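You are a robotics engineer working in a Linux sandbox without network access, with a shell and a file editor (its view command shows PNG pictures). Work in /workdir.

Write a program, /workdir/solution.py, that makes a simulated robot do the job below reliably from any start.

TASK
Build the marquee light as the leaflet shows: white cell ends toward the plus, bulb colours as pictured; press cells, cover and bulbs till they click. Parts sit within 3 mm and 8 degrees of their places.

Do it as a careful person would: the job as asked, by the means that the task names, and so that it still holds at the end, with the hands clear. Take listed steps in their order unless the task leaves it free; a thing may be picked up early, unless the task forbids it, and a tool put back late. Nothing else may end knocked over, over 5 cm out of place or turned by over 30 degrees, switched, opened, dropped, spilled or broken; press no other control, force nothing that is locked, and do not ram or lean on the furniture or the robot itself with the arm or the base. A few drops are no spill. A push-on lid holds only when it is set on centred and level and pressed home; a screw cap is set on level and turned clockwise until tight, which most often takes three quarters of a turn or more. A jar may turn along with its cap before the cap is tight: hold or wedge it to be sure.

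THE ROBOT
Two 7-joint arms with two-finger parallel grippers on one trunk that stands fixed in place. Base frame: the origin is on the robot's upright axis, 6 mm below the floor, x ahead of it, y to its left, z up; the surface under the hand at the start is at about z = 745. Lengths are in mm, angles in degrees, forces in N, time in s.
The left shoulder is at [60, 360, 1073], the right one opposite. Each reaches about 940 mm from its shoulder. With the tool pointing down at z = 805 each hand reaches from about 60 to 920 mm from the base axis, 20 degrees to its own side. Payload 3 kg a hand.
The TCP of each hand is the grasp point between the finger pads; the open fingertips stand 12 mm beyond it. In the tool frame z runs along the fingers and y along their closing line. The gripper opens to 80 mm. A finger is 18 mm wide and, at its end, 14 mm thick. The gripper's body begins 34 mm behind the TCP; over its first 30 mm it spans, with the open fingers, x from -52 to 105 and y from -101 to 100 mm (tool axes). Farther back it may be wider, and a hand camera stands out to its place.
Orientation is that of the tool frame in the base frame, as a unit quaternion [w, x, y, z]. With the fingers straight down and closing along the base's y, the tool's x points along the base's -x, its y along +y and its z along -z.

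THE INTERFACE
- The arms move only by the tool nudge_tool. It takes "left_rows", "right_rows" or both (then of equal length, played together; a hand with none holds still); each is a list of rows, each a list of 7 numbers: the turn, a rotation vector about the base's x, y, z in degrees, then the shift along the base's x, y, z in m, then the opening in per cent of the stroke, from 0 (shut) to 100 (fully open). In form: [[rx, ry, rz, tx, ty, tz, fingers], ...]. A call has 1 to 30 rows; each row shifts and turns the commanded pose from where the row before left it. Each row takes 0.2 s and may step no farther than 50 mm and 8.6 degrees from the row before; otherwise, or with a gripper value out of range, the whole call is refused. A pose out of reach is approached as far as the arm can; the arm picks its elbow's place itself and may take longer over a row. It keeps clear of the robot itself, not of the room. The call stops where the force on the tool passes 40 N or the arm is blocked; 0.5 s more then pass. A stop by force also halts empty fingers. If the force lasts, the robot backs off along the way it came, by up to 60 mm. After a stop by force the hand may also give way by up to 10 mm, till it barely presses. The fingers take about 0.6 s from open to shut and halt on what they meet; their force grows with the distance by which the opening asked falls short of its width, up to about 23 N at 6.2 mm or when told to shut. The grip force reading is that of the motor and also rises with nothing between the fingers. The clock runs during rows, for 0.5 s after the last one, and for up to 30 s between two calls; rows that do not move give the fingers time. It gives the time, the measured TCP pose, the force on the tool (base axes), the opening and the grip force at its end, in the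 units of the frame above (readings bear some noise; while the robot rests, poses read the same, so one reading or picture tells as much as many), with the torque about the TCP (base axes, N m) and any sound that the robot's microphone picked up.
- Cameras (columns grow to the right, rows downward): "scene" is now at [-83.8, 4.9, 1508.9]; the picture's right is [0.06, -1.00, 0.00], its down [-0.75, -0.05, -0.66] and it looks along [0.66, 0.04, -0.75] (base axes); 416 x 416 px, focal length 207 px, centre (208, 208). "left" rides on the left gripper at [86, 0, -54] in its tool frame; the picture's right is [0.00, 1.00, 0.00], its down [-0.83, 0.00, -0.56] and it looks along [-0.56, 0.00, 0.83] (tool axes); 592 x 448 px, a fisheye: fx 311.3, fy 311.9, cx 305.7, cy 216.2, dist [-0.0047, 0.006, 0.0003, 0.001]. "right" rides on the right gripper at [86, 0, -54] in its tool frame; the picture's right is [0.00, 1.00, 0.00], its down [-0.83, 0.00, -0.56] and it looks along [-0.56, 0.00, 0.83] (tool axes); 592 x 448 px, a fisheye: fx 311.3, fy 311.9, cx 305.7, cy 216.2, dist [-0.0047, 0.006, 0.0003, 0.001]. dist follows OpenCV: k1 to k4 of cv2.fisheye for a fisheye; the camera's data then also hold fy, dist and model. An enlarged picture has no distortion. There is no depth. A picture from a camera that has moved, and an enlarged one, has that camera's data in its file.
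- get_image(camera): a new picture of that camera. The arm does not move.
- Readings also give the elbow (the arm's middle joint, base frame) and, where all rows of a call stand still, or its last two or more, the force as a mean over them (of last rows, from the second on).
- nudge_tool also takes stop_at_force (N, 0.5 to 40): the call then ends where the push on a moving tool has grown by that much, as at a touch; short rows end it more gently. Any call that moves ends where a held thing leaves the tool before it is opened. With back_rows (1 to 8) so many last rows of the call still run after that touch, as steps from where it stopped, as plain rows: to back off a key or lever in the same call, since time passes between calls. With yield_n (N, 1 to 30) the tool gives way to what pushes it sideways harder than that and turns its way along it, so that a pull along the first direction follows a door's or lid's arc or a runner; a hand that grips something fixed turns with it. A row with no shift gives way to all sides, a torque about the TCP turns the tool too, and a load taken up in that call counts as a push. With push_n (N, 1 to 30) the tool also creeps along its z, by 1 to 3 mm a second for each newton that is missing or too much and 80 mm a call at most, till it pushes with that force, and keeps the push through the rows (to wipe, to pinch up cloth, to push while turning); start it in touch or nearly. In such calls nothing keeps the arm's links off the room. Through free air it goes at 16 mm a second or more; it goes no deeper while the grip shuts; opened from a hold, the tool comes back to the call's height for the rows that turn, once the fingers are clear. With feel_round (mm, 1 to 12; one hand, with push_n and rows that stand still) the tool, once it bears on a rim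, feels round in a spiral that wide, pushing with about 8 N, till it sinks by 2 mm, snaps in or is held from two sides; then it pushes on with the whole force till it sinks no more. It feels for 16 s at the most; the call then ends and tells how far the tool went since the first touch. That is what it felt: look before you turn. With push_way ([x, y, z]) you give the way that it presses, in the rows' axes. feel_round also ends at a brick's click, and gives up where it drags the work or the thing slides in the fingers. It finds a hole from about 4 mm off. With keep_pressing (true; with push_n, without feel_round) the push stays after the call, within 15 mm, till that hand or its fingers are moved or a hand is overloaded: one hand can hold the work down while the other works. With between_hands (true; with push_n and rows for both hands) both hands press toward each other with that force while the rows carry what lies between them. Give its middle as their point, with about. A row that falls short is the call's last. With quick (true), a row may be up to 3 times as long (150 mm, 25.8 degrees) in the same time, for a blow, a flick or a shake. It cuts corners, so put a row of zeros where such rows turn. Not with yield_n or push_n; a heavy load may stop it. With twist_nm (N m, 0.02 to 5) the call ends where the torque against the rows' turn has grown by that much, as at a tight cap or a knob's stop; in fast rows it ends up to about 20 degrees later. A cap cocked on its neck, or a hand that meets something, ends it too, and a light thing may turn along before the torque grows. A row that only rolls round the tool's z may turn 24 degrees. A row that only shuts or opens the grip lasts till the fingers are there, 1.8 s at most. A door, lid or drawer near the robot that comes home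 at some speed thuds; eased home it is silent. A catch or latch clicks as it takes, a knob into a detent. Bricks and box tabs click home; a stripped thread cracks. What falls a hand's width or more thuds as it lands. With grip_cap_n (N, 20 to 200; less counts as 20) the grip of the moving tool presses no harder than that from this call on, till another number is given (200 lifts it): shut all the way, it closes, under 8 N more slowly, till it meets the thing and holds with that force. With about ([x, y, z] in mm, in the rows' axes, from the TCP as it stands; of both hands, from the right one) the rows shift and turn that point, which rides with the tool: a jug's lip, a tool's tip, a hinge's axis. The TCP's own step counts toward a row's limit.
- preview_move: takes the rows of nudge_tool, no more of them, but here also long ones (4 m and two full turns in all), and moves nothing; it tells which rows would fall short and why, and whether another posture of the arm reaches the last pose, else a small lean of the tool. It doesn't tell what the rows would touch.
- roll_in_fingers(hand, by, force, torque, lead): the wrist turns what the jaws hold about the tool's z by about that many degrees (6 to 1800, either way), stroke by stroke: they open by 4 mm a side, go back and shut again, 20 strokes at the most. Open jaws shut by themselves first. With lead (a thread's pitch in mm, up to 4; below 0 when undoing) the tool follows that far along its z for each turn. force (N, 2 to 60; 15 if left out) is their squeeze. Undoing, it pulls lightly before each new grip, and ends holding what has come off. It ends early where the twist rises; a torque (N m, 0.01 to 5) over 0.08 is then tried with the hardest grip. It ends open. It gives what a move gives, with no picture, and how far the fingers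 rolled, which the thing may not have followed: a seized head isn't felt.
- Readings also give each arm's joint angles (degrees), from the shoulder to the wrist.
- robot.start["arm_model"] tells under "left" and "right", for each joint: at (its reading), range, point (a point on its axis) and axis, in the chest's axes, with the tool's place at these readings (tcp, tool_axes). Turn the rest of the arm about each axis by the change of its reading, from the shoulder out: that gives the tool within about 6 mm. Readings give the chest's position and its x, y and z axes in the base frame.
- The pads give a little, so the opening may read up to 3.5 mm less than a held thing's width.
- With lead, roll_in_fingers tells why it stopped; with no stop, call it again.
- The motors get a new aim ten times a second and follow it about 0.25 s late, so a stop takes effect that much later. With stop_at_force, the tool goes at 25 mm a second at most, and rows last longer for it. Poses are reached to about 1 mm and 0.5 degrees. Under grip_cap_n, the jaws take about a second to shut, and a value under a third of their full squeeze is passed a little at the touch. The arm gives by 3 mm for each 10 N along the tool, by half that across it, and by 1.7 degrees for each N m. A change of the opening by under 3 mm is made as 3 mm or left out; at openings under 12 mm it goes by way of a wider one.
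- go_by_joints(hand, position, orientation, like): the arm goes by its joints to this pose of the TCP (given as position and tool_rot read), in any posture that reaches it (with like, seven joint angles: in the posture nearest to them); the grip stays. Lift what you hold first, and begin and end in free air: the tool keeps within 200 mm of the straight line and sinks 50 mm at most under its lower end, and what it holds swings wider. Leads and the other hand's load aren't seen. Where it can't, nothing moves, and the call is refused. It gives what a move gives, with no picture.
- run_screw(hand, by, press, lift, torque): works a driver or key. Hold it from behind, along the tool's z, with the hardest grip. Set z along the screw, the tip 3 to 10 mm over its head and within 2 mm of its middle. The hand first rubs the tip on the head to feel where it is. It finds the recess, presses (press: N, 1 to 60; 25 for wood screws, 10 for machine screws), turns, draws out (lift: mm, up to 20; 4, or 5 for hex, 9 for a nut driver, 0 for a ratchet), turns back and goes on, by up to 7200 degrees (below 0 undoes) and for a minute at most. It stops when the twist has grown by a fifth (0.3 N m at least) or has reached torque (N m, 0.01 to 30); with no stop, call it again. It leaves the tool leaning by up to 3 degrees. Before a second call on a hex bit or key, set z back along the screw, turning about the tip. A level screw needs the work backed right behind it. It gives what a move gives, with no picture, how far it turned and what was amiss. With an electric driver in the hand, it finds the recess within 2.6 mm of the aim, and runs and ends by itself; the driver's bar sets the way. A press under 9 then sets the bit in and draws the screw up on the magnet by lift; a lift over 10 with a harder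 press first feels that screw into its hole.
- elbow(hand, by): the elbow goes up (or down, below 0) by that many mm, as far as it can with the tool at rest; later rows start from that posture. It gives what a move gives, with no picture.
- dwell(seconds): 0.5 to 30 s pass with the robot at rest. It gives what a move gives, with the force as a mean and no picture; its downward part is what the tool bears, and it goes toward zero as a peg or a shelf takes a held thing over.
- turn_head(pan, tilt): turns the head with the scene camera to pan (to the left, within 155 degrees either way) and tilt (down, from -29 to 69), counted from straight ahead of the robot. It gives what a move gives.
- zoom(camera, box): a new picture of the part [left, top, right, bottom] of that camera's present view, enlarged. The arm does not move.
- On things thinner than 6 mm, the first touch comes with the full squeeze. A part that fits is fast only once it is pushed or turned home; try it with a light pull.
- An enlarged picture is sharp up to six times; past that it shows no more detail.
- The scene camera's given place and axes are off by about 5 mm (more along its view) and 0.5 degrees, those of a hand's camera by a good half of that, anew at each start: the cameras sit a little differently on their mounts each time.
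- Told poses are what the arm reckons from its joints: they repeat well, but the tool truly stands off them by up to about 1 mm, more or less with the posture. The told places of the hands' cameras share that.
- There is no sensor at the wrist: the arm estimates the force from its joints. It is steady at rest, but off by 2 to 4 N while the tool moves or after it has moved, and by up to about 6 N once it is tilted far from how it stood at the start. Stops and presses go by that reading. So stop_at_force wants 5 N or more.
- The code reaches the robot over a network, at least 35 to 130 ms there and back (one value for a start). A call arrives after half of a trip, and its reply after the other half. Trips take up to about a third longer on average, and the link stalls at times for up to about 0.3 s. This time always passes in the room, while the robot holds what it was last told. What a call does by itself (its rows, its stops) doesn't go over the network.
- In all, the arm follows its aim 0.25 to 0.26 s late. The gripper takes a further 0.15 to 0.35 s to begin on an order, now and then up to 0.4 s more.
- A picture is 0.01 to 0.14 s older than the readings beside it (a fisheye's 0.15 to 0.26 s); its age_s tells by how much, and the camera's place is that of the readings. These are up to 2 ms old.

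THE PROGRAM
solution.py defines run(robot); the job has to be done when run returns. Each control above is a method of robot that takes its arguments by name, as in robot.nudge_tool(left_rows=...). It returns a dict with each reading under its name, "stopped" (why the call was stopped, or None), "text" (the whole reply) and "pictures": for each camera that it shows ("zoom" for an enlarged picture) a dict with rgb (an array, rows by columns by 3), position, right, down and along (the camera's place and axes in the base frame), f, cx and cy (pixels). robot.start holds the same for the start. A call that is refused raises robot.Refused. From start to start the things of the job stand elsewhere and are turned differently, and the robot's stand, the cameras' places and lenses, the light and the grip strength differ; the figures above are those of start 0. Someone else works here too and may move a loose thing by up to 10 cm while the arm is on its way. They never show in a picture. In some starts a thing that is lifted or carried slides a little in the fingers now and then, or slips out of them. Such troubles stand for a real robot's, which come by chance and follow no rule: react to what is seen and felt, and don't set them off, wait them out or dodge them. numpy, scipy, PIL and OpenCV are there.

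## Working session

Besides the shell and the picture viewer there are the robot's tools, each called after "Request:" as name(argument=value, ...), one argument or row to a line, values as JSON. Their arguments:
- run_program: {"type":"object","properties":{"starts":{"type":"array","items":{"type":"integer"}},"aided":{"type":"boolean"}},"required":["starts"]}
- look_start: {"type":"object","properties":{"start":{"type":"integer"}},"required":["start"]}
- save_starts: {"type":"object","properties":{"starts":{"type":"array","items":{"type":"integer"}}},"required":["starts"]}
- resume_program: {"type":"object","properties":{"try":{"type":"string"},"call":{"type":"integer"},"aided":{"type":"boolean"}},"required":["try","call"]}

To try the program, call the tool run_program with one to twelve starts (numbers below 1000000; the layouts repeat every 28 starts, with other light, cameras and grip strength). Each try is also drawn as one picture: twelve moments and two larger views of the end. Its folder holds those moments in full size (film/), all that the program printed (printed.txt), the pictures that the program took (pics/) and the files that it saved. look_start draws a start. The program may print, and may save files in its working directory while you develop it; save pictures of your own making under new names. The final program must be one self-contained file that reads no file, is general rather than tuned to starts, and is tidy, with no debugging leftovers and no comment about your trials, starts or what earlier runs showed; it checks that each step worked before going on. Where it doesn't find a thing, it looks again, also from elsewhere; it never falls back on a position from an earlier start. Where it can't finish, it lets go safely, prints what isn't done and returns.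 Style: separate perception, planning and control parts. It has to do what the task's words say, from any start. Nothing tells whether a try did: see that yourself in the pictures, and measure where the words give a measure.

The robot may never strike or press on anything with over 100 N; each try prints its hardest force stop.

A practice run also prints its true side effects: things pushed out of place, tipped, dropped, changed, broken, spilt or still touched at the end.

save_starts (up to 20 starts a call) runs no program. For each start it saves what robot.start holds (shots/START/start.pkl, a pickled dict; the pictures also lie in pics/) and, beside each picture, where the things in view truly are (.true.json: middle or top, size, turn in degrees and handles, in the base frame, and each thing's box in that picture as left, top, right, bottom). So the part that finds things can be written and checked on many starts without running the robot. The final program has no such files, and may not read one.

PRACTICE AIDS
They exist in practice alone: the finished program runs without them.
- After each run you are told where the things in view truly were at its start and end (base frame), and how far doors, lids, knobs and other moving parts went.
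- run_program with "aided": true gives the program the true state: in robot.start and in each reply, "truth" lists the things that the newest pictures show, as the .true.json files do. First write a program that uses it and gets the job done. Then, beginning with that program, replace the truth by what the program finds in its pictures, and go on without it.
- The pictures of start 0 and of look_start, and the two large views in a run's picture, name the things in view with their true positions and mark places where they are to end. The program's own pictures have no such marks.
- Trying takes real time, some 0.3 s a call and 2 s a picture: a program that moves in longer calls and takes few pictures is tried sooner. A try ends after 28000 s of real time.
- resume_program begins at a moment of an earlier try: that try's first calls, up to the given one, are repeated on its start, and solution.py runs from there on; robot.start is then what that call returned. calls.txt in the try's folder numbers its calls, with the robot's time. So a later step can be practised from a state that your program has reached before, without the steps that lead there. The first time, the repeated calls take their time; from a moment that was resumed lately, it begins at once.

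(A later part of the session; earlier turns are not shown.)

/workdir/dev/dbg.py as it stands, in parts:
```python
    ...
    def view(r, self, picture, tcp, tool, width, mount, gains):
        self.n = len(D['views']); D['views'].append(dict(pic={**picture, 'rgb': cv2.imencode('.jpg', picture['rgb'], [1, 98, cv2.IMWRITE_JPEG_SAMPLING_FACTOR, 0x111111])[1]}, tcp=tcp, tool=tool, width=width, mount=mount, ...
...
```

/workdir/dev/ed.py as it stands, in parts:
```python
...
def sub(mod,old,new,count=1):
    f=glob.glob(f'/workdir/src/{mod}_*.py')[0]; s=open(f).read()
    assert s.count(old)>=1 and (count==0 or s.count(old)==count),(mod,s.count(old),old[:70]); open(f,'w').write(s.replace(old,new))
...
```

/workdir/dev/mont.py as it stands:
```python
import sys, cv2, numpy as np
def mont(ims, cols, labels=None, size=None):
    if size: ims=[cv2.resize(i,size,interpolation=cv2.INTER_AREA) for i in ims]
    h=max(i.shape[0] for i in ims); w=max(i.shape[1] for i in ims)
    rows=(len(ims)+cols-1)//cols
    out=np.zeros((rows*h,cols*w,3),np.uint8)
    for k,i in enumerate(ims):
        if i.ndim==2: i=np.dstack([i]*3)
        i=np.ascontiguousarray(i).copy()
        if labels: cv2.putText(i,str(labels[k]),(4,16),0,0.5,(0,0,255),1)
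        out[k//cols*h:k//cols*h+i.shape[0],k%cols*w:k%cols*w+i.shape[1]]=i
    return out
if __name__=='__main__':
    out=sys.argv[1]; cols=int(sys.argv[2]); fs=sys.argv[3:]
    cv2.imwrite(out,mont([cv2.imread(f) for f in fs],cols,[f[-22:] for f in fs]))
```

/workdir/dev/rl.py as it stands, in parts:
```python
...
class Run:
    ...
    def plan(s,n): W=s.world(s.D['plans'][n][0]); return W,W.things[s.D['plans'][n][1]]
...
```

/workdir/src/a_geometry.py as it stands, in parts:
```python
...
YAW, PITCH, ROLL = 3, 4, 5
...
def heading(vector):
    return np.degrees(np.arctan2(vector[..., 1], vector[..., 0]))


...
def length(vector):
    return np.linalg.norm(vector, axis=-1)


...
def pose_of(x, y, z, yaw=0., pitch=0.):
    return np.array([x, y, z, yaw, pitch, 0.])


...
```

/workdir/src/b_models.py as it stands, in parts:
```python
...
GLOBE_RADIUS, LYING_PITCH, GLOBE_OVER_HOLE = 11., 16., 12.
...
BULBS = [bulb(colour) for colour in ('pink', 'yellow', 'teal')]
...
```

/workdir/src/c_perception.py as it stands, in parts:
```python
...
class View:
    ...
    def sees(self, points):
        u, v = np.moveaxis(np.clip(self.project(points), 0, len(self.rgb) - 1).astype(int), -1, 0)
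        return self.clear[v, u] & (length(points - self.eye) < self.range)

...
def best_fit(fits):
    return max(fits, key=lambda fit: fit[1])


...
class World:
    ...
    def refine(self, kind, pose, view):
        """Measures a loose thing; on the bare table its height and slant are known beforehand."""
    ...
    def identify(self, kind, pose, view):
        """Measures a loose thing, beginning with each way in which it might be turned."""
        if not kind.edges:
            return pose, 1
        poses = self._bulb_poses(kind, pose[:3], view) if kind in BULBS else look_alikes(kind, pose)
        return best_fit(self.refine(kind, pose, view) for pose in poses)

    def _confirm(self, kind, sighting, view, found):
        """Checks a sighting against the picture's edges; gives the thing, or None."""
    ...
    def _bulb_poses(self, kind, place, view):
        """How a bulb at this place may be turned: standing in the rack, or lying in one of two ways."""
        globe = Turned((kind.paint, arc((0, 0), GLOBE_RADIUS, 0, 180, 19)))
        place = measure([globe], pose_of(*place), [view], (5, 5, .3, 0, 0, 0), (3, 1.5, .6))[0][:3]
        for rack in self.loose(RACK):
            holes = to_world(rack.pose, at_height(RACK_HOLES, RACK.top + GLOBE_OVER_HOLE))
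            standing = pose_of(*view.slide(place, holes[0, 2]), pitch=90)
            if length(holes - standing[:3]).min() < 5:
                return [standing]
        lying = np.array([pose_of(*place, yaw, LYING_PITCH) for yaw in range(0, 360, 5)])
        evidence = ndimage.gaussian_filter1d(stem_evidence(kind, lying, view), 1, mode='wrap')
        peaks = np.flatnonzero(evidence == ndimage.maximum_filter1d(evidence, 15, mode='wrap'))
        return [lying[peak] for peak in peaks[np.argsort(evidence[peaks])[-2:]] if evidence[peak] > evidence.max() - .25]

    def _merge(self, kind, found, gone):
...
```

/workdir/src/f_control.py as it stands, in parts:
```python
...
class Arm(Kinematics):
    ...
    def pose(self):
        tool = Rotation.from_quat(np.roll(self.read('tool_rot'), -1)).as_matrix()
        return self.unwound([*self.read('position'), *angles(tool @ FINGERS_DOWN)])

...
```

```bash
cd /workdir && cat src/g_job.py; cat dev/dbg.py
```

```text
# ======================================================================================
# The job
# ======================================================================================

TRIES_PER_PART, MOST_SURVEYS = 9, 5
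CLOSE_UP = 150      # half the width, in pixels, of what is enlarged from near by
PROBES = np.array([*product((0, 1, -1, 2, -2), [0]), *product((.5, -.5, 1.5, -1.5), (.87, -.87))])


class Unfinished(Exception):
    """The job can't be taken any further."""


class Job:
    def __init__(self, robot):
        self.robot = robot
        self.arms = [Arm(robot, side) for side in ('left', 'right')]
        self.facing = robot.start['head pan, tilt'][0]
        self.world = None
        self.busy = None            # the arm that is over the table; the other one waits aside
        self.transfer = None        # what it is carrying
        self.handled = None
        self.surveys = 0
        self.board_place = np.zeros(2)      # where the board was last judged to be in reach

    def waiting_pose(self, arm):
        azimuth = self.facing - 40 * arm.sense
        return pose_of(*arm.shoulder + 420 * direction(azimuth), USUAL_TABLE + 255, azimuth)

    def use(self, arm):
        if self.busy not in (None, arm):
            self.busy.travel(self.world, self.waiting_pose(self.busy))
        self.busy = arm
        return arm

    def arm_for(self, target):
        return self.use(min(self.arms, key=lambda arm: max(arm.distance(target), 680) - 40 * (arm is self.busy)))

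    # Looking

    def get_bearings(self):
        """Finds the board, calibrates both hands' cameras on it and takes stock of the table."""
        for _ in range(3):
            with suppress(Setback):
                for arm in self.arms:
                    arm.go(self.waiting_pose(arm))
                self.world = World(pose_of(*self.spot_board()[:2], USUAL_TABLE))
                for arm in sorted(self.arms, key=lambda arm: -arm.distance(self.world.board.pose)):
                    self.calibrate(self.use(arm))
                self.survey()
                self.inspect_board()
                return
        raise Unfinished('the board could not be measured')

    def spot_board(self):
        for turn in (0, 35, -35):
            if turn:
                self.robot.turn_head(pan=self.facing + turn, tilt=50)
            place = board_in_scene(self.robot.get_image(camera='scene')['pictures']['scene'])
            if place is not None:
                return place
        raise Unfinished('the board is nowhere to be seen')

    def calibrate(self, arm):
        target, views = self.world.board.pose + BOARD_TOP * UP, []
        for height, turn, far in ((330, -60 * arm.sense, 540), (330, 70 * arm.sense, 540), (340, 0, 600)):
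            arm.go(vantage(arm, target, height, turn, far))
            views.append(arm.picture_of(target, 185))
        board = find_board(views[-1:], target)
        if board is None:
            raise Setback('the board is no longer where it was')
        arm.mount, board = calibrate([arm.picture(PAD_BOX), *views], board)
        arm.gains = colour_gains(views, board)
        self.world = World(board)

    def survey(self):
        """Looks over the whole table from high up, each time from somewhat other places."""
        if self.surveys == MOST_SURVEYS:
            raise Unfinished('a part is nowhere to be seen')
        frame = pose_of(*self.world.board.pose[:3], self.facing)
        spots = np.array([(ahead, side * aside, 0.) for side in (1, -1)
                          for ahead, aside in ((-130, 150), (130, 150), (130, 450), (-130, 450))])
        spots[:, :2] += 50 * direction(90 * self.surveys) * (self.surveys > 0)
        self.surveys += 1
        views = []
        for arm in sorted(self.arms, key=lambda arm: arm is not self.busy):
            for target in to_world(frame, spots):
                if arm is min(self.arms, key=lambda other: other.distance(target)):
                    pose = vantage(self.use(arm), target, 470)
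                    if arm.aim[2] < self.world.table + 200:
                        arm.travel(self.world, level(arm.within(pose, 340, 500)) - 120 * UP)
                    arm.go(pose)
                    views.append(arm.picture_of(target, 230))
        board = find_board(views, self.world.board.pose + BOARD_TOP * UP)
        if board is not None and length(difference(board, self.world.board.pose)) > 6:
            self.world.move_board(board)
        self.world.map_room(self.world.take_in(views, frame[:2] - (420, 750), frame[:2] + (450, 750), self.world.things))

    def look_at(self, target, radius=125., turn=0., sought=()):
        """Takes a close look and brings what is known of that part of the table up to date."""
        arm = self.arm_for(target)
        arm.opening = 0 if arm.holding else FULL_OPENING
        arm.travel(self.world, close_vantage(self.world, arm, target[:3], turn))
        view = arm.picture_of(target, radius)
        self.world.take_in([view], target[:2] - radius - 40, target[:2] + radius + 40, sought)
        return view

    def inspect_board(self):
        """Finds the board again, and checks that what was fitted sits in its place."""
        for radius, turn in ((175, 0), (280, 30)):
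            view = self.look_at(self.world.board.pose, radius, turn)
            if not self.world.follow_board(view):
                board = find_board([view], self.world.board.pose + BOARD_TOP * UP)
                if board is None:
                    continue
                self.world.move_board(board)
                if not self.world.follow_board(view):
                    continue
            self.world.check_seats(view)
            return
        self.survey()

    # Handling

    def close_in(self, thing, transfer):
        """Hovers over the thing and corrects the grasp by a picture from there; False if it needs a new plan."""
        arm, grasp = self.use(transfer.arm), transfer.grasp
        arm.opening = transfer.opening
        arm.travel(self.world, hover_over(self.world, grasp.tool))
        view = arm.picture_of(thing.pose, thing.kind.size + 15, CLOSE_UP)
        pose, support = self.world.refine(thing.kind, grasp.part, view)
        other, other_support = self.world.identify(thing.kind, thing.pose, view)
        if other_support > support + .1:
            pose, support = other, other_support
        if support < LEAST_SUPPORT:
            thing.failed.append(grasp.tool)
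            raise Setback(f'the {thing.kind.name} is not where it was')
        thing.pose, shift = pose, difference(pose, grasp.part)
        transfer.grasp = replace(grasp, tool=grasp.tool_for(grasp.part + level(shift)), part=pose)
        return length(shift[:3]) < 5 and abs(shift[YAW]) < 12

    def grip(self, thing, transfer):
        arm, grasp = transfer.arm, transfer.grasp
        thing.failed.append(grasp.tool)
        arm.lower_to(grasp.tool)
        arm.set_fingers(0)
        if not arm.holding or grasp.firm and abs(arm.read('grip_width') + 1 - grasp.width) > 2.5:
            arm.set_fingers(transfer.opening)
            raise Setback(f'the fingers missed the {thing.kind.name}')
        self.transfer = transfer

    def take(self, thing, seats):
        """Lifts the thing, or else a neighbour that is in the fingers' way."""
        for _ in range(3):
            self.handled, transfer = plan_next_move(self.world, self.arms, thing, seats)
            if transfer is None:
                break
            if self.close_in(self.handled, transfer):
                self.grip(self.handled, transfer)
                transfer.arm.go(hover_over(self.world, transfer.grasp.tool), pace=2 * NEAR_PACE)
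                return
        thing.failed.append(thing.pose)
        raise Setback(f'there is no way to take the {thing.kind.name}')

    def carry_over(self, thing, goal):
        """Carries the held thing to near a goal, where the hand stays upright."""
        arm, grasp = self.transfer.arm, self.transfer.grasp
        reach = length(to_world(grasp.part, at_height(thing.kind.outline, 0)) - grasp.tool[:3]).max()
        room, tool = max(130, reach + 25), grasp.tool_for(goal)
        arm.travel(self.world, upright_near(self.world, arm, tool, room), room)
        if not arm.holding:
            raise Setback(f'the {thing.kind.name} slipped out')
        return hover_over(self.world, tool)

    def measure_held(self, thing):
        """The grasp as it is now, from a picture of the thing in the fingers."""
        arm, grasp = self.transfer.arm, self.transfer.grasp
        guess = self.held_pose()
        pose, support = measure_in_hand(thing.kind, guess, arm.picture_of(guess, thing.kind.size + 10, CLOSE_UP))
        if support < LEAST_SUPPORT:
            raise Setback(f'the {thing.kind.name} has shifted in the fingers')
        return replace(grasp, tool=arm.pose, part=pose)

    def held_pose(self):
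        return carried(self.transfer.grasp.part, self.transfer.grasp.tool, self.transfer.arm.pose)

    def picture_of_seat(self, thing):
        view = self.transfer.arm.picture_of(self.world.on_board(self.transfer.seat), 200, CLOSE_UP + 30)
        view.hide_thing(thing.kind, self.held_pose())
        return view

    def let_go(self, thing, gap):
        arm = self.transfer.arm
        thing.pose, self.transfer = self.held_pose(), None
        arm.set_fingers(arm.read('grip_width') + 1 + gap)
        arm.go(hover_over(self.world, arm.aim), pace=2 * NEAR_PACE)

    def lay_down(self, thing, goal):
        self.transfer.arm.go(self.carry_over(thing, goal))
        with suppress(Setback):
            self.transfer.arm.lower_to(self.transfer.grasp.tool_for(goal) + UP)
        self.let_go(thing, PICK_GAP)

    def bring_board_near(self):
        """Slides the board nearer if it has turned up where some of its open seats are hard to reach."""
        start = self.world.board.pose
        if length(start[:2] - self.board_place) < 15:
            return
        handle, transfer = plan_board_shift(self.world, self.arms)
        if transfer is None:
            self.board_place = start[:2]
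            return
        goal = carried(start, handle.pose, transfer.goal)
        if not self.close_in(handle, transfer):
            raise Setback('the board is no longer where it was')
        self.grip(handle, transfer)
        with suppress(Setback):
            transfer.arm.go(transfer.grasp.tool_for(transfer.goal), pace=FINE_PACE)
        self.let_go(handle, PICK_GAP)
        self.board_place = goal[:2]
        self.world.move_board(goal)
        self.inspect_board()

    def line_up(self, thing):
        """Hovers over the seat; gives the tool pose at which the held part sits in it, from pictures of both."""
        arm, seat = self.transfer.arm, self.transfer.seat
        hover = self.carry_over(thing, self.world.on_board(seat))
        from_afar = self.picture_of_seat(thing)
        arm.go(hover)
        if not self.world.follow_board(from_afar, self.picture_of_seat(thing)):
            self.inspect_board()
            raise Setback('the board is no longer where it was')
        tool = self.measure_held(thing).tool_for(self.world.on_board(seat))
        if not can_reach(self.world, arm, tool + UP, arm.read('grip_width') + 5, thing):
            raise Setback(f'the {thing.kind.name} sits too far askew in the fingers')
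        return tool

    def insert(self, thing):
        """Lowers the held part into its seat, trying places round about if it bears on the rim."""
        kind = thing.kind
        for _ in range(2):
            tool = self.line_up(thing)
            for place in to_world(level(tool), at_height(PROBES * (1.9 if kind in BULBS else 1.1), 0)):
                tool[:3] = place
                if self.transfer.arm.feel_in(tool, kind.depth, kind.catch):
                    return tool
        raise Setback(f'the {kind.name} does not go in')

    def press_home(self, thing):
        """Presses on a part that is in its seat but hasn't clicked, with the shut fingertips."""
        top = thing.pose[:3] + thing.kind.blocks[0, 4] * UP[:3]
        plan = plan_press(self.world, self.arms, thing, top)
        if plan is None:
            return False
        arm, tool = plan
        self.use(arm).opening = 0
        arm.travel(self.world, hover_over(self.world, tool))
        arm.clicked = False
        arm.settle(tool + 12 * UP)
        with suppress(Setback):
            arm.move(tool + UP, pace=1, stop_at_force=10)
        arm.press(arm.aim, 31)
        arm.go(hover_over(self.world, tool), pace=2 * NEAR_PACE)
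        return arm.clicked

    def fit(self, thing):
        arm, seat = self.transfer.arm, self.transfer.seat
        arm.press(self.insert(thing), 21 if thing.kind.catch else 5)
        self.let_go(thing, RELEASE_GAP)
        thing.seat, thing.home = seat, arm.clicked or not thing.kind.catch
        self.inspect_board()
        for _ in range(2):
            if thing.seat is not None and not thing.home:
                thing.home = self.press_home(thing)
                self.inspect_board()

    def recover(self, thing):
        """After a setback: puts down what the hand still holds, and sees where things are now."""
        arm, transfer = self.busy, self.transfer
        if transfer and arm.holding:
            self.lay_down(thing, plan_set_down(self.world, self.arms, thing, transfer))
        elif transfer:
            self.transfer = None
            self.world.things.remove(thing)
            self.look_at(pose_of(*arm.pose[:2], self.world.table), 220)
            if self.world.missing(thing.kind):
                self.survey()
        self.inspect_board()

    # The leaflet's steps

    def advance(self, kind, seats):
        """Brings one part of a kind a step nearer to its seat."""
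        if not self.world.loose(kind):
            self.survey()
            return
        thing = min(self.world.loose(kind), key=lambda t: (len(t.failed), length((t.pose - self.world.board.pose)[:2])))
        self.look_at(thing.pose, max(125, kind.size + 50), (0, 35, -35)[(len(thing.failed) + self.surveys) % 3], [thing])
        if thing not in self.world.things:
            return
        self.take(thing, seats)
        if self.transfer.seat is None:
            self.lay_down(self.handled, self.transfer.goal)
            self.handled.failed.clear()
        else:
            self.fit(self.handled)

    def fill(self, kind, seats):
        """Does one step of the leaflet."""
        upset, self.surveys = False, 0
        for _ in range(TRIES_PER_PART * (len(seats) + 1)):
            try:
                if upset:
                    self.recover(self.handled)
                    upset = False
                if not self.world.open_seats(seats):
                    return
                self.bring_board_near()
                self.advance(kind, self.world.open_seats(seats))
            except Setback as setback:
                print(f'Trying again: {setback}')
                upset = True
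        raise Unfinished(f'the {kind.name} could not be fitted')

    def withdraw(self):
        """Lets go of what is still held, as low as the hand can go, and takes the hands clear."""
        with suppress(Setback):
            if self.transfer and self.busy.holding:
                self.lay_down(self.handled, plan_set_down(self.world, self.arms, self.handled, self.transfer))
        with suppress(Setback):
            self.use(None)

    def report(self):
        for kind, seats in STEPS:
            fitted = self.world.seated(kind) if self.world else []
            if len(fitted) < len(seats):
                print(f'Not done: {len(seats) - len(fitted)} x {kind.name} not fitted')
            if not all(thing.home for thing in fitted):
                print(f'Not sure: a {kind.name} is in its place, but no click was heard')


def run(robot):
    job = Job(robot)
    try:
        job.get_bearings()
        for kind, seats in STEPS:
            job.fill(kind, seats)
        print('All parts are in their places.')
    except (Unfinished, Setback, robot.Refused) as reason:
        print(f'Stopping: {reason}')
    job.withdraw()
    job.report()


# ---------------- development wrapper
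import sys, pickle, time, traceback
_run = run
def run(robot):
    out = sys.stdout; sys.stdout = open('log.txt', 'w', buffering=1); np.set_printoptions(precision=1, suppress=True, linewidth=200, floatmode='fixed')
    G = globals(); D = dict(views=[], plans=[], start={k: v for k, v in robot.start.items() if k != 'pictures'}); now = [0]; truth = {}; J = []
    def f(x): return '[' + ' '.join('%.1f' % v for v in np.ravel(x)) + ']'
    def hook(owner, name, after=None, before=None):
        old = G[name] if owner is None else getattr(owner, name)
        def new(*a, **k):
            if before: before(*a, **k)
            r = old(*a, **k)
            if after: after(r, *a, **k)
            return r
        G.__setitem__(name, new) if owner is None else setattr(owner, name, new)
    def view(r, self, picture, tcp, tool, width, mount, gains):
        self.n = len(D['views']); D['views'].append(dict(pic={**picture, 'rgb': cv2.imencode('.jpg', picture['rgb'], [1, 98, cv2.IMWRITE_JPEG_SAMPLING_FACTOR, 0x111111])[1]}, tcp=tcp, tool=tool, width=width, mount=mount, gains=gains, by=[s.name for s in traceback.extract_stack() if s.name not in ('new', 'view', 'picture', 'picture_of')][-2:], world=snap(J[0].world) if J[0].world else None))
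    def snap(w): return dict(table=w.table, things=[(t.kind.name, t.pose.copy(), t.seat, t.home, list(t.failed)) for t in w.things])
    def note(self, reply):
        now[0] = reply['t']
        if reply.get('heard') or reply['stopped']: print('    !', reply['t'], reply.get('heard'), str(reply['stopped']).split(':')[-1][:45], f(reply[self.side + '_position']), f(reply[self.side + '_force']), reply[self.side + '_grip_width'])
    def moved(r, self, *p, pace=None, **k):
        by = traceback.extract_stack()[-3].name
        if by in ('press', 'feel_in'): print('      ', by.replace('feel_in', 'insert'), 'err', f(difference(self.pose, self.aim)[:3]), 'z %.1f' % (self.pose[2] - D.get('z', 0)), 'F', f(self.read('force')), self.read('grip_width'))
    def lined(r, *a): D['z'] = r[2]; print('    tool', f(r))
    def planned(p, w, arms, th, seats):
        D['plans'].append((snap(w), w.things.index(th)))
        print('PLAN', len(D['plans']) - 1, now[0], th.kind.name, f(th.pose), p and f"{p.arm.side} c={p.cost:.1f}{' DARING %d' % w.daring if w.daring else ''} r={p.arm.distance(p.grasp.tool):.0f} {f(p.grasp.style)} -> {f(p.grasp.tool_for(p.goal))} {'table' if p.seat is None else f(p.seat[:2])}")
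    def roomed(r, w, top):
        D['room'] = dict(room=w.room.distances > 0, leaflet=w.leaflet.distances > 0, lean=w.lean, origin=w.room.origin, area=w.area); D.setdefault('first', snap(w)); cv2.imwrite('top.jpg', top.rgb.transpose(1, 0, 2)[::-1, ::-1, ::-1])
        print('SURVEY', now[0], {k.name: len(w.loose(k)) + len(w.seated(k)) for k in PARTS + HOLDERS if len(w.loose(k)) + len(w.seated(k)) != k.count})
    def refined(r, w, kind, pose, view):
        if traceback.extract_stack()[-3].name == 'close_in': print('    hover v%d' % view.n, f(difference(r[0], pose)), '%.2f' % r[1])
    def checked(r, w, view):
        for t in w.things:
            if hasattr(t, 'check'): print('    check v%d' % view.n, t.kind.name, '%.2f' % t.check[0], f(t.check[1]), t.seat is not None); del t.check
    def b0(w, *views): w.old = w.board.pose
    hook(Job, '__init__', lambda r, s, *a: J.append(s)); hook(View, '__init__', view); hook(Arm, '_note', None, note); hook(Arm, 'move', moved); hook(Job, 'line_up', lined); hook(None, 'plan_transfer', planned)
    hook(World, 'map_room', roomed); hook(World, 'refine', refined); hook(World, 'check_seats', checked)
    hook(World, 'follow_board', lambda r, w, *views: print('    board v%d' % views[0].n, f(difference(w.board.pose, w.old)[:4]), '%.2f' % w.board.support, 'z%.1f' % w.board.pose[2]), b0)
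    hook(None, 'measure_in_hand', lambda r, kind, guess, view: print('    held v%d' % view.n, f((r[0] - guess)[:3] @ view.tool), f(difference(r[0], guess)[3:]), '%.2f' % r[1], 'w', view.width))
    hook(None, 'calibrate', lambda r, *a: print('CAL', np.round(r[0], 2).tolist(), f(r[1])))
    hook(None, 'plan_board_shift', lambda p, w, arms: p[1] and print('SHIFT', p[0].kind.name, p[1].arm.side, f(p[0].pose), f(p[1].goal), '%.1f' % p[1].cost))
    hook(Arm, 'feel_in', lambda r, a, p, *k: print('    probe', f(p[:2]), r)); hook(Job, 'press_home', lambda r, *a: print('    PRESS_HOME', r))
    def limit(*a):
        if len(D['plans']) > 50: raise Unfinished('dev limit')
        if J[0].handled and len(J[0].handled.failed) > 3: raise Unfinished('dev failures')
        D['n'] = D.get('n', 0) + 1
        if D['n'] > 7: raise Unfinished('dev setbacks')
    hook(Job, 'recover', None, limit)
    t0 = time.time(); c0 = time.process_time()
    try: _run(robot)
    except Exception: traceback.print_exc(file=sys.stdout)
    print('END sim %.0f real %.0f cpu %.0f' % (now[0], time.time() - t0, time.process_time() - c0)); pickle.dump(D, open('data.pkl', 'wb')); sys.stdout = out
```

```bash
cd /workdir && cat dev/ed.py dev/rl.py dev/t34.py dev/sb.sh dev/why.py; cat dev/t26.py; ls runs
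```

```text
import re,glob
def sub(mod,old,new,count=1):
    f=glob.glob(f'/workdir/src/{mod}_*.py')[0]; s=open(f).read()
    assert s.count(old)>=1 and (count==0 or s.count(old)==count),(mod,s.count(old),old[:70]); open(f,'w').write(s.replace(old,new))
def put(mod,text):
    """replace the def/class whose header starts `text`"""
    f=glob.glob(f'/workdir/src/{mod}_*.py')[0]; s=open(f).read(); text=text.strip('\n')
    ind,head=re.match(r'( *)((?:def|class) \w+)',text).groups()
    ms=list(re.finditer(r'^'+ind+head+r'\b.*\n(?:(?:'+ind+r' .*)?\n)*',s,re.M)); assert len(ms)==1,(head,len(ms)); m=ms[0]
    tail=len(m.group())-len(m.group().rstrip('\n')); open(f,'w').write(s[:m.start()]+text+'\n'*tail+s[m.end():])
from lib import *
KINDS={k.name:k for k in PARTS+[BOARD,RACK,CRADLE]}
class Run:
    def __init__(s,name):
        s.dir=sorted(glob.glob(f'/workdir/runs/*start{name}') if '_' not in str(name) else glob.glob(f'/workdir/runs/{name}'))[-1]; s.D=pickle.load(open(s.dir+'/data.pkl','rb')); s.G={}; s.arms=[Kinematics(s.D['start'],h) for h in('left','right')]
    def view(s,n):
        d=s.D['views'][n]; v=View({**d['pic'],'rgb':cv2.imdecode(d['pic']['rgb'],1)},d['tcp'],d['tool'],d['width'],d['mount'],d.get('gains',s.G.get(tuple(d['mount']),np.ones(3)))); v.n=n; return v
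    def by(s,name): return [i for i,d in enumerate(s.D['views']) if d['by'][-1]==name]
    def world(s,snap=None):
        snap=snap or s.D['first']; T=[Thing(KINDS[n],p.copy(),seat,home,list(fl)) for n,p,seat,home,fl in snap['things']]; W=World(T[0].pose); W.things=T; W.board=T[0]; W.table=snap['table']; D=s.D.get('room')
        if D: W.room=DistanceMap(D['room'],D['origin']); W.area=D['area']; W.leaflet=DistanceMap(D['leaflet'],D['origin']); W.lean=D['lean']
        return W
    def at(s,n): return s.world(s.D['views'][n]['world'])
    def plan(s,n): W=s.world(s.D['plans'][n][0]); return W,W.things[s.D['plans'][n][1]]
    def show(s,n,after=True,size=480,over=True):
        W=s.at(min(n+after,len(s.D['views'])-1)); return cv2.resize(draw(s.view(n),[(t.kind,t.pose) for t in W.things]*over),(size,size),interpolation=cv2.INTER_AREA)
def out(ims,cols=4,labels=None): cv2.imwrite('/workdir/v/a.png',mont(ims,cols,labels))
from why import *
R=Run('022_start30'); W,th=R.plan(18); th.pose[3]=5; th.pose[:2]=906,-102; W.lean=.5*unit(W.lean); arm=R.arms[1]; print(arm.limits.T)
for base,pitches in ((180,(22,36,43,50)),(0,(-12,-24,-29))):
  for pitch in pitches:
    G=[grasp_at(th.pose,(0,0,0),base+d-5,pitch,22,8.8) for d in range(15,100,10)]; T=np.array([g.tool for g in G]); C=clearance(W,hand_at(T,28.),th).min(1)
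    U=arm.unwound(T); st,hv=upright_near(W,arm,U),hover_over(W,U); M,J=arm.follow([st,hv,U]); Wr=clearance(W,arm.wrist_points(J),th).min(1)
    print(pitch,' '.join('%d:%.0f/%.0f/%.0f'%x for x in zip(range(15,100,10),C,M,Wr)))
    if pitch in(36,50): print(J[3:7].round())
#!/bin/bash
# sb.sh prefix : setbacks with the line before
for d in /workdir/runs/$1*; do echo "== $(basename $d) plans $(grep -c ^PLAN $d/log.txt) table $(grep -c 'table$' $d/log.txt) home $(grep -c 'PRESS_HOME True' $d/log.txt)/$(grep -c PRESS_HOME $d/log.txt) lineups $(grep -c '^    tool' $d/log.txt) missed $(grep -c 'probe.*False' $d/log.txt) daring $(grep -c DARING $d/log.txt)"
sed -e 's/-0\.0\b/0/g; s/\.0\b//g' $d/log.txt | awk '/^PLAN/{p=$2} /^    (hover|held)/{l=$0} /^    board/{if($(NF-1)<=0.4)l=$0} /^Trying/{sub(/Trying again: (the )?/,""); sub(/^ +/,"",l); print "P" p, $0, (/where it was|shifted|askew/?l:""); next} /^    !/&&!/snap None/{print "P" p $0; next} /check.*False/{print "P" p $0; next} /^[A-Za-z]/&&!/^(PLAN|CAL|Not done)/&&!/^SURVEY.*\{\}/{print}' | cut -c1-150; done
for r in /workdir/runs/$1*; do echo -n "${r##*start}: "; awk '/^PLAN/{printf " P%s:%s%s", $2, substr($4,1,2), ($4=="numeral"?substr($5,1,1):"")} /probe.*False/{printf "x"} /probe.*True/{printf "+"} /^    tool/{printf "|"}' $r/log.txt | tr ' ' '\n' | grep 'x' | tr '\n' ' '; done; echo
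from rl import *
def why(W,arms,th,n=6):
    G=grasps_of(th); T=np.array([g.tool for g in G]); P=hand_at(T,np.array([g.width+TIGHT_GAP for g in G])); C=clearance(W,P,th); arm=min(arms,key=lambda a:a.distance(th.pose))
    U=arm.unwound(T); st,hv=upright_near(W,arm,U),hover_over(W,U); M,J=arm.follow([st,hv,U]); Wr=clearance(W,arm.wrist_points(J),th).min(1); Mid=clearance(W,hand_at((st+hv)/2,40.),th).min(1)
    print(th.kind.name,th.pose,W.table,'r',arm.distance(th.pose))
    for i in np.argsort(-np.minimum(C.min(1),Wr)+100*(M<2))[:n]: print('  ',np.round(G[i].style,0),'clear %.1f margin %.1f wrist %.0f mid %.0f'%(C[i].min(),M[i],Wr[i],Mid[i]),hand_points()[0][C[i].argmin()],P[i,C[i].argmin()].round())
    for t in W.things:
        if length(t.pose[:2]-th.pose[:2])<t.kind.size+110 and t is not th: print('   near',t.kind.name,t.pose.round())
if __name__=='__main__':
    R=Run(sys.argv[1]); W,th=R.plan(int(sys.argv[2])); why(W,R.arms,th)
from rl import *
# stem direction bench: every bulb in look_at views; reference = pose used at the successful grip
import os
def items(r):
    R=Run(r); refs=[]
    for i in R.by('grip')+R.by('close_in'):
        if i+1>=len(R.D['views']): continue
        v=R.view(i); A=R.at(i); c=v.slide(v.eye+v.axes[:,2],A.table+11)
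        L=[t for t in A.things if t.seat is None and t.kind in PARTS]; th=min(L,key=lambda t:length(t.pose[:2]-c[:2]))
        if th.kind in BULBS and not th.standing:
            p,s=A.refine(th.kind,th.pose,v)
            if s>.75: refs.append((i,th.kind,p))
    for i in R.by('look_at'):
        v=R.view(i); W=R.at(i)
        for j,k,p in refs:
            if j>i and any(length(t.pose[:2]-p[:2])<4 for t in W.loose(k)) and v.sees(p[:3]+at_height(arc((0,0),25),0)).all(): yield r,i,v,W,k,p,j-i==1
if __name__=='__main__':
  E=[];ims=[]
  for r in sys.argv[1:]:
    for r,i,v,W,k,p,aimed in items(r):
        t=W._confirm(k,pose_of(*v.slide(p[:3],W.table+11)+[.7,-.7,0]),v,[])
        e=abs(wrap(t.pose[3]-p[3])) if t else 999; E.append((e,aimed))
        if e>15:
            print(r,i,k.name,aimed,'%.0f'%e,t and '%.2f'%t.support); im=draw(v,[(k,t.pose if t else p)],k=3); c=v.project(p[:3])*3; s=int(60*3*v.scale(p[:3])); ims.append(cv2.resize(cv2.getRectSubPix(im,(s,s),tuple(c.tolist())),(200,200)))
  E=np.array(E); print(len(E),np.percentile(E[:,0],[50,90,97]),E[:,1].sum(),np.percentile(E[E[:,1]>0,0],[50,90,97])); ims and out(ims[:24],6)
003_start0
004_start0
005_start0
006_start25
006_start4
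007_start14
007_start2
007_start22
007_start24
007_start26
007_start27
007_start4
007_start7
008_start27
009_start27
010_start27
011_start27
012_start27
013_start27
014_start27
015_start28
015_start30
015_start32
015_start50
016_start50
017_start29
017_start31
017_start33
018_start29
018_start30
018_start32
018_start35
018_start40
018_start41
018_start43
018_start54
019_start30
020_start30
021_start30
021_start35
021_start40
021_start41
021_start42
021_start43
021_start52
021_start55
022_start28
022_start30
022_start32
022_start35
022_start42
022_start50
022_start52
022_start53
```

```bash
cd /workdir/dev && cat lib.py | head -20; (time python3 t26.py 022_start28 022_start32 022_start35 022_start42 022_start50 022_start52 022_start53 021_start40 021_start41) 2>&1 | tail -25
```

```text
import sys,pickle,glob,time
sys.path.insert(0,'/workdir/dev')
exec(''.join(open(f).read() for f in sorted(glob.glob('/workdir/src/[a-z]_*.py'))))
from mont import mont
np.set_printoptions(precision=2,suppress=True,linewidth=170)
def quat(q): return Rotation.from_quat([*q[1:],q[0]]).as_matrix()
def load(s):
    return pickle.load(open(sorted(glob.glob(f'/workdir/sv/{s}.pkl'))[-1],'rb'))
def mkview(d,mount=np.zeros(6)):
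    p=dict(d['pic'])
    if 'reading' not in d: return View(p,d['pose'][0],d['pose'][1],d['w'],mount)
    p['rgb']=cv2.imdecode(p['rgb'],1); r=d['reading']; h=d['side']
    return View(p,np.array(r[h+'_position']),quat(r[h+'_tool_rot']),r[h+'_grip_width'],mount)
def draw(view,items,mask=False,k=1,crop=None):
    im=np.ascontiguousarray(view.rgb[...,::-1])
    if mask: im[~view.clear]=im[~view.clear]//2+np.uint8([60,0,0])
    im=cv2.resize(im,None,fx=k,fy=k,interpolation=cv2.INTER_CUBIC); U=[]
    for kind,pose in items:
        P=[p for s in kind.edges for _,p,_ in s.edges(to_local(pose,view.eye))] or [at_height(resample(rectangle(*b[2:4],centre=b[:2]),2)[0],b[4]) for b in kind.blocks]
        uv=(view.project(to_world(pose,np.vstack(P)))+.5)*k-.5; U.append(uv)
022_start35 61 yellow bulb False 56 0.72
022_start35 81 yellow bulb False 56 0.74
022_start52 77 pink bulb False 100 0.98
021_start41 108 teal bulb False 999 None
021_start41 108 teal bulb False 999 None
515 [0.97 4.69 6.23] 134.0 [0.58 1.73 2.43]

real	0m21.147s
user	0m21.139s
sys	0m0.216s
```

```bash
cd /workdir/dev && python3 - <<'E'
from ed import *
sub('c','''"""How a bulb at this place may be turned: standing in the rack, or lying in one of two ways."""''','''"""How a bulb at this place may be turned: standing in the rack, or lying with its stem in sight or hidden."""''')
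sub('c','''        return [lying[peak] for peak in peaks[np.argsort(evidence[peaks])[-2:]] if evidence[peak] > evidence.max() - .25]
''','''        likely = [peak for peak in peaks[np.argsort(evidence[peaks])[-2:]] if evidence[peak] > evidence.max() - .25]
        return [*lying[likely], pose_of(*place, heading(place - view.eye), LYING_PITCH)]
''')
E
(time python3 t26.py 022_start28 022_start32 022_start35 022_start42 022_start50 022_start52 022_start53 021_start40 021_start41) 2>&1 | tail -25; cat t33.py; grep -n "^PLAN" ../runs/022_start30/log.txt | tail -32 | cut -c1-170
```

```text
022_start32 110 teal bulb False 163 0.80
022_start32 117 teal bulb False 164 0.85
022_start35 61 yellow bulb False 56 0.72
022_start35 63 yellow bulb False 177 0.78
022_start35 81 yellow bulb False 56 0.74
022_start42 53 yellow bulb False 64 0.72
022_start42 69 yellow bulb False 170 0.83
022_start52 17 yellow bulb False 177 0.75
022_start52 48 teal bulb False 135 0.85
022_start52 77 pink bulb False 100 0.98
021_start40 31 teal bulb False 151 0.88
021_start40 38 teal bulb False 151 0.81
021_start40 44 teal bulb False 123 0.83
021_start40 70 teal bulb False 127 0.86
021_start40 77 teal bulb False 177 0.79
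021_start40 105 teal bulb False 150 0.77
021_start41 44 teal bulb False 138 0.83
021_start41 105 teal bulb False 139 0.84
021_start41 108 teal bulb False 999 None
021_start41 108 teal bulb False 999 None
515 [  1.03   6.7  165.5 ] 134.0 [0.58 1.73 2.43]

real	0m27.992s
user	0m28.102s
sys	0m0.144s
from why import *
R=Run('022_start30'); W,th=R.plan(18); th.pose[3]=-3; th.pose[:2]=908,-99
for lean in (.4,.5):
    W.lean=lean*unit(W.lean); why(W,R.arms,th,4)
ims=[]
for i in (23,111,113,115,118):
    v=R.view(i); c=v.project(th.pose[:3]); 
    if not v.sees(th.pose[:3]): continue
    P=W._bulb_poses(th.kind,th.pose[:3],v); print(i,[(round(p[3]),'%.2f'%W.refine(th.kind,p,v)[1]) for p in P],W.refine(th.kind,th.pose,v))
    s=int(50*v.scale(th.pose[:3])); ims.append(cv2.resize(cv2.getRectSubPix(v.rgb[...,::-1].copy(),(s,s),tuple(c.tolist())),(250,250)))
out(ims,5)
5:PLAN 0 98.3 cell [467.4 196.6 750.5 27.5 -0.0 -0.0] left c=3.4 r=439 [0.0 0.0 0.0 180.0 0.0 5.5 1.0] -> [740.1 217.8 773.8 -92.7 0.0 -0.0] [28.9 -90.2]
24:PLAN 1 161.9 cell [826.1 -112.2 750.6 310.1 -0.0 0.0] right c=14.3 r=806 [0.0 0.0 0.0 90.0 -12.0 5.5 0.0] -> [482.8 190.0 759.4 -170.0 -12.0 -0.0] table
31:PLAN 2 277.3 cell [832.8 -107.6 750.6 309.4 -0.0 0.0] right c=14.6 r=814 [0.0 0.0 0.0 90.0 -12.0 5.5 0.0] -> [482.8 190.0 759.4 -170.0 -12.0 -0.0] table
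33:PLAN 3 315.0 cell [485.0 190.8 750.6 100.8 -0.0 0.0] left c=3.4 r=457 [0.0 0.0 0.0 180.0 0.0 5.5 1.0] -> [737.0 160.4 773.8 -92.6 0.0 -0.0] [-28.9 -90.2]
51:PLAN 4 383.4 cover [514.4 -311.1 743.8 155.6 -0.0 0.0] left c=2.9 r=811 [0.0 0.0 10.0 180.0 -12.0 5.5 1.0] -> [738.1 188.7 778.6 -92.5 -12.0 -0.0] [0.0 -90.2]
55:PLAN 5 426.8 cover [488.7 -260.0 743.7 156.2 -0.0 0.0] left c=1.9 r=754 [0.0 0.0 10.0 0.0 0.0 5.5 1.0] -> [738.0 189.7 776.9 -92.5 0.0 -0.0] [0.0 -90.2]
75:PLAN 6 495.3 numeral five [588.6 408.2 744.0 80.8 0.0 0.0] left c=0.0 r=510 [30.4 30.4 7.0 135.0 0.0 5.5 1.0] -> [620.9 267.6 773.9 -137.5 0.0 -0.0] [42.0 -1.0]
91:PLAN 7 549.0 numeral one [640.8 547.7 744.2 269.3 -0.0 -0.0] left c=0.0 r=614 [0.0 4.0 7.0 90.0 0.0 5.5 1.0] -> [619.4 122.9 773.8 177.5 -0.0 -0.0] [-72.0 21.0]
108:PLAN 8 613.8 pink bulb [776.7 -175.7 754.8 15.3 16.0 -0.0] right c=1.6 r=738 [0.0 0.0 0.0 180.0 40.0 2.5 1.0] -> [553.0 127.0 788.9 -20.5 -34.0 0.0] [-72.0 86.0]
129:PLAN 9 697.3 pink bulb [629.0 -233.9 754.6 1.0 16.0 -0.0] left c=3.6 r=820 [0.0 0.0 0.0 180.0 50.0 2.5 1.0] -> [685.2 123.2 789.6 -56.5 -24.0 -0.0] [-72.0 -44.0]
149:PLAN 10 779.3 pink bulb [837.7 -196.3 754.6 26.9 16.0 0.0] right c=2.9 r=795 [0.0 0.0 0.0 0.0 -24.0 2.5 1.0] -> [556.2 209.9 786.8 -164.5 50.0 -0.0] [14.0 86.0]
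171:PLAN 11 860.6 pink bulb [697.2 -260.7 754.5 139.4 16.0 -0.0] right c=1.8 r=647 [0.0 0.0 0.0 180.0 45.0 2.5 1.0] -> [650.5 273.8 789.6 57.6 -29.0 0.0] [85.0 -2.6]
193:PLAN 12 925.8 yellow bulb [804.6 113.7 754.5 154.0 16.0 -0.0] left c=9.1 r=784 [0.0 0.0 0.0 225.0 -12.0 2.5 0.0] -> [558.6 25.1 759.6 -135.0 -12.0 0.0] table
195:PLAN 13 964.8 yellow bulb [557.8 24.8 754.5 3.7 16.0 0.0] left c=0.3 r=598 [0.0 0.0 0.0 180.0 50.0 2.5 1.0] -> [597.3 126.0 789.8 -38.4 -24.0 -0.0] [-72.0 43.0]
213:PLAN 14 1017.1 yellow bulb [782.6 21.8 754.4 46.9 16.0 -0.0] left c=2.4 r=797 [0.0 0.0 0.0 180.0 40.0 2.5 1.0] -> [564.6 290.6 788.5 -92.6 -34.0 -0.0] [88.0 86.0]
231:PLAN 15 1072.0 yellow bulb [453.5 37.7 754.6 201.7 16.0 -0.0] left c=0.5 r=510 [0.0 0.0 0.0 180.0 45.0 2.5 1.0] -> [612.9 215.3 789.6 -92.6 -29.0 -0.0] [15.0 34.0]
250:PLAN 16 1135.5 yellow bulb [906.8 -101.9 754.7 268.7 16.0 0.0] None
251:PLAN 17 1135.5 yellow bulb [906.8 -101.9 754.7 268.7 16.0 0.0] None
252:PLAN 18 1135.5 yellow bulb [906.8 -101.9 754.7 268.7 16.0 0.0] None
255:PLAN 19 1169.0 yellow bulb [905.9 -102.1 754.6 138.6 16.0 -0.0] None
256:PLAN 20 1169.0 yellow bulb [905.9 -102.1 754.6 138.6 16.0 -0.0] None
257:PLAN 21 1169.0 yellow bulb [905.9 -102.1 754.6 138.6 16.0 -0.0] None
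260:PLAN 22 1202.3 yellow bulb [906.1 -102.4 754.6 261.6 16.0 -0.0] None
261:PLAN 23 1202.3 yellow bulb [906.1 -102.4 754.6 261.6 16.0 -0.0] right c=23.0 DARING 2 r=876 [2.6 0.0 0.0 300.0 50.0 -0.5 0.0] -> [491.3 320.1 760.2 -160.0 50.0 0.0] t
263:PLAN 24 1215.3 yellow bulb [906.2 -102.0 754.6 32.4 16.0 -0.0] None
264:PLAN 25 1215.3 yellow bulb [906.2 -102.0 754.6 32.4 16.0 -0.0] None
265:PLAN 26 1215.3 yellow bulb [906.2 -102.0 754.6 32.4 16.0 -0.0] None
268:PLAN 27 1253.7 yellow bulb [906.5 -101.9 754.6 267.7 16.0 0.0] None
269:PLAN 28 1253.7 yellow bulb [906.5 -101.9 754.6 267.7 16.0 0.0] None
270:PLAN 29 1253.7 yellow bulb [906.5 -101.9 754.6 267.7 16.0 0.0] None
```

```bash
cd /workdir/dev && python3 - <<'E'
from ed import *
sub('c','''"""How a bulb at this place may be turned: standing in the rack, or lying with its stem in sight or hidden."""''','''"""How a bulb at this place may be turned: standing in the rack, or lying in one of two ways."""''')
sub('c','''        likely = [peak for peak in peaks[np.argsort(evidence[peaks])[-2:]] if evidence[peak] > evidence.max() - .25]
        return [*lying[likely], pose_of(*place, heading(place - view.eye), LYING_PITCH)]
''','''        return [lying[peak] for peak in peaks[np.argsort(evidence[peaks])[-2:]] if evidence[peak] > evidence.max() - .25]
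''')
sub('c','''        return best_fit(self.refine(kind, pose, view) for pose in poses)
''','''        pose, support = best_fit(self.refine(kind, pose, view) for pose in poses)
        if kind in BULBS and pose[PITCH] < 60 and support < .8:
            stem_hidden = self.refine(kind, pose_of(*pose[:3], heading(pose[:3] - view.eye), LYING_PITCH), view)
            if stem_hidden[1] > support + .13:
                return stem_hidden
        return pose, support
''')
E
(time python3 t26.py 022_start28 022_start32 022_start35 022_start42 022_start50 022_start52 022_start53 021_start40 021_start41) 2>&1 | tail -25
cat > t35.py <<'E'
from why import *
R=Run('022_start30'); W,th=R.plan(18)
for i in range(len(R.D['views'])):
    v=R.view(i)
    if not v.sees(th.pose[:3]) or not R.D['views'][i]['world']: continue
    t=W._confirm(th.kind,pose_of(*th.pose[:3]),v,[]); print(i,R.D['views'][i]['by'],t and (t.pose,round(t.support,2)), length(v.eye-th.pose[:3]).round(), heading(th.pose[:3]-v.eye).round())
E
python3 t35.py
```

```text
022_start35 61 yellow bulb False 56 0.72
022_start35 81 yellow bulb False 56 0.74
022_start52 77 pink bulb False 100 0.98
021_start41 108 teal bulb False 999 None
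021_start41 108 teal bulb False 999 None
515 [0.97 4.69 6.23] 134.0 [0.58 1.73 2.43]

real	0m22.098s
user	0m22.120s
sys	0m0.192s
13 ['get_bearings', 'survey'] (array([ 905.84, -102.12,  754.62,   35.08,   16.  ,   -0.  ]), np.float64(0.98)) 593.0 -39.0
14 ['get_bearings', 'survey'] (array([ 906.14, -103.04,  754.62,   30.41,   16.  ,   -0.  ]), np.float64(1.0)) 544.0 33.0
23 ['advance', 'look_at'] (array([ 905.74, -102.33,  754.66,   23.29,   16.  ,    0.  ]), np.float64(1.0)) 356.0 15.0
31 ['recover', 'survey'] (array([ 905.45, -102.24,  754.62,   33.38,   16.  ,   -0.  ]), np.float64(0.95)) 592.0 -39.0
32 ['recover', 'survey'] (array([ 905.9 , -102.72,  754.62,   29.76,   16.  ,   -0.  ]), np.float64(1.0)) 545.0 33.0
35 ['advance', 'look_at'] (array([ 905.32, -103.52,  754.64,   28.11,   16.  ,   -0.  ]), np.float64(1.0)) 395.0 23.0
36 ['take', 'close_in'] (array([ 908.08, -102.02,  754.66,  360.23,   16.  ,    0.  ]), np.float64(1.0)) 185.0 23.0
39 ['line_up', 'picture_of_seat'] None 411.0 -65.0
66 ['advance', 'look_at'] (array([ 906.81, -102.15,  754.65,   29.03,   16.  ,    0.  ]), np.float64(1.0)) 360.0 23.0
68 ['line_up', 'picture_of_seat'] (array([ 903.56, -101.02,  754.58,   50.45,   16.  ,   -0.  ]), np.float64(0.55)) 524.0 -31.0
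69 ['line_up', 'picture_of_seat'] (array([902.46, -99.78, 754.56,  57.01,  16.  ,   0.  ]), np.float64(0.78)) 521.0 -31.0
70 ['line_up', 'measure_held'] (array([897.98, -98.55, 754.37,  58.85,  16.  ,  -0.  ]), np.float64(0.83)) 521.0 -31.0
74 ['line_up', 'picture_of_seat'] (array([ 906.32, -100.91,  754.6 ,   98.87,   16.  ,   -0.  ]), np.float64(0.69)) 426.0 -48.0
79 ['advance', 'look_at'] (array([ 906.11, -102.38,  754.65,   31.48,   16.  ,    0.  ]), np.float64(1.0)) 365.0 29.0
91 ['advance', 'look_at'] (array([ 905.73, -101.79,  754.64,   32.35,   16.  ,    0.  ]), np.float64(0.88)) 447.0 -47.0
95 ['line_up', 'picture_of_seat'] (array([902.3 , -98.48, 754.61,  34.83,  16.  ,  -0.  ]), np.float64(0.64)) 491.0 -37.0
96 ['line_up', 'picture_of_seat'] None 493.0 -37.0
97 ['line_up', 'measure_held'] None 493.0 -37.0
99 ['advance', 'look_at'] (array([ 906.44, -102.19,  754.63,   32.85,   16.  ,    0.  ]), np.float64(0.82)) 426.0 -36.0
111 ['advance', 'look_at'] (array([ 906.37, -102.47,  754.68,   25.1 ,   16.  ,    0.  ]), np.float64(1.0)) 359.0 17.0
113 ['advance', 'look_at'] (array([ 905.71, -102.21,  754.65,   29.38,   16.  ,   -0.  ]), np.float64(1.0)) 398.0 25.0
115 ['advance', 'look_at'] (array([ 905.91, -102.95,  754.68,   15.79,   16.  ,    0.  ]), np.float64(1.0)) 400.0 9.0
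116 ['take', 'close_in'] (array([ 906.25, -102.03,  754.68,   32.38,   16.  ,   -0.  ]), np.float64(1.0)) 162.0 -173.0
118 ['advance', 'look_at'] (array([ 906.01, -102.49,  754.68,   25.18,   16.  ,    0.  ]), np.float64(1.0)) 359.0 17.0
```

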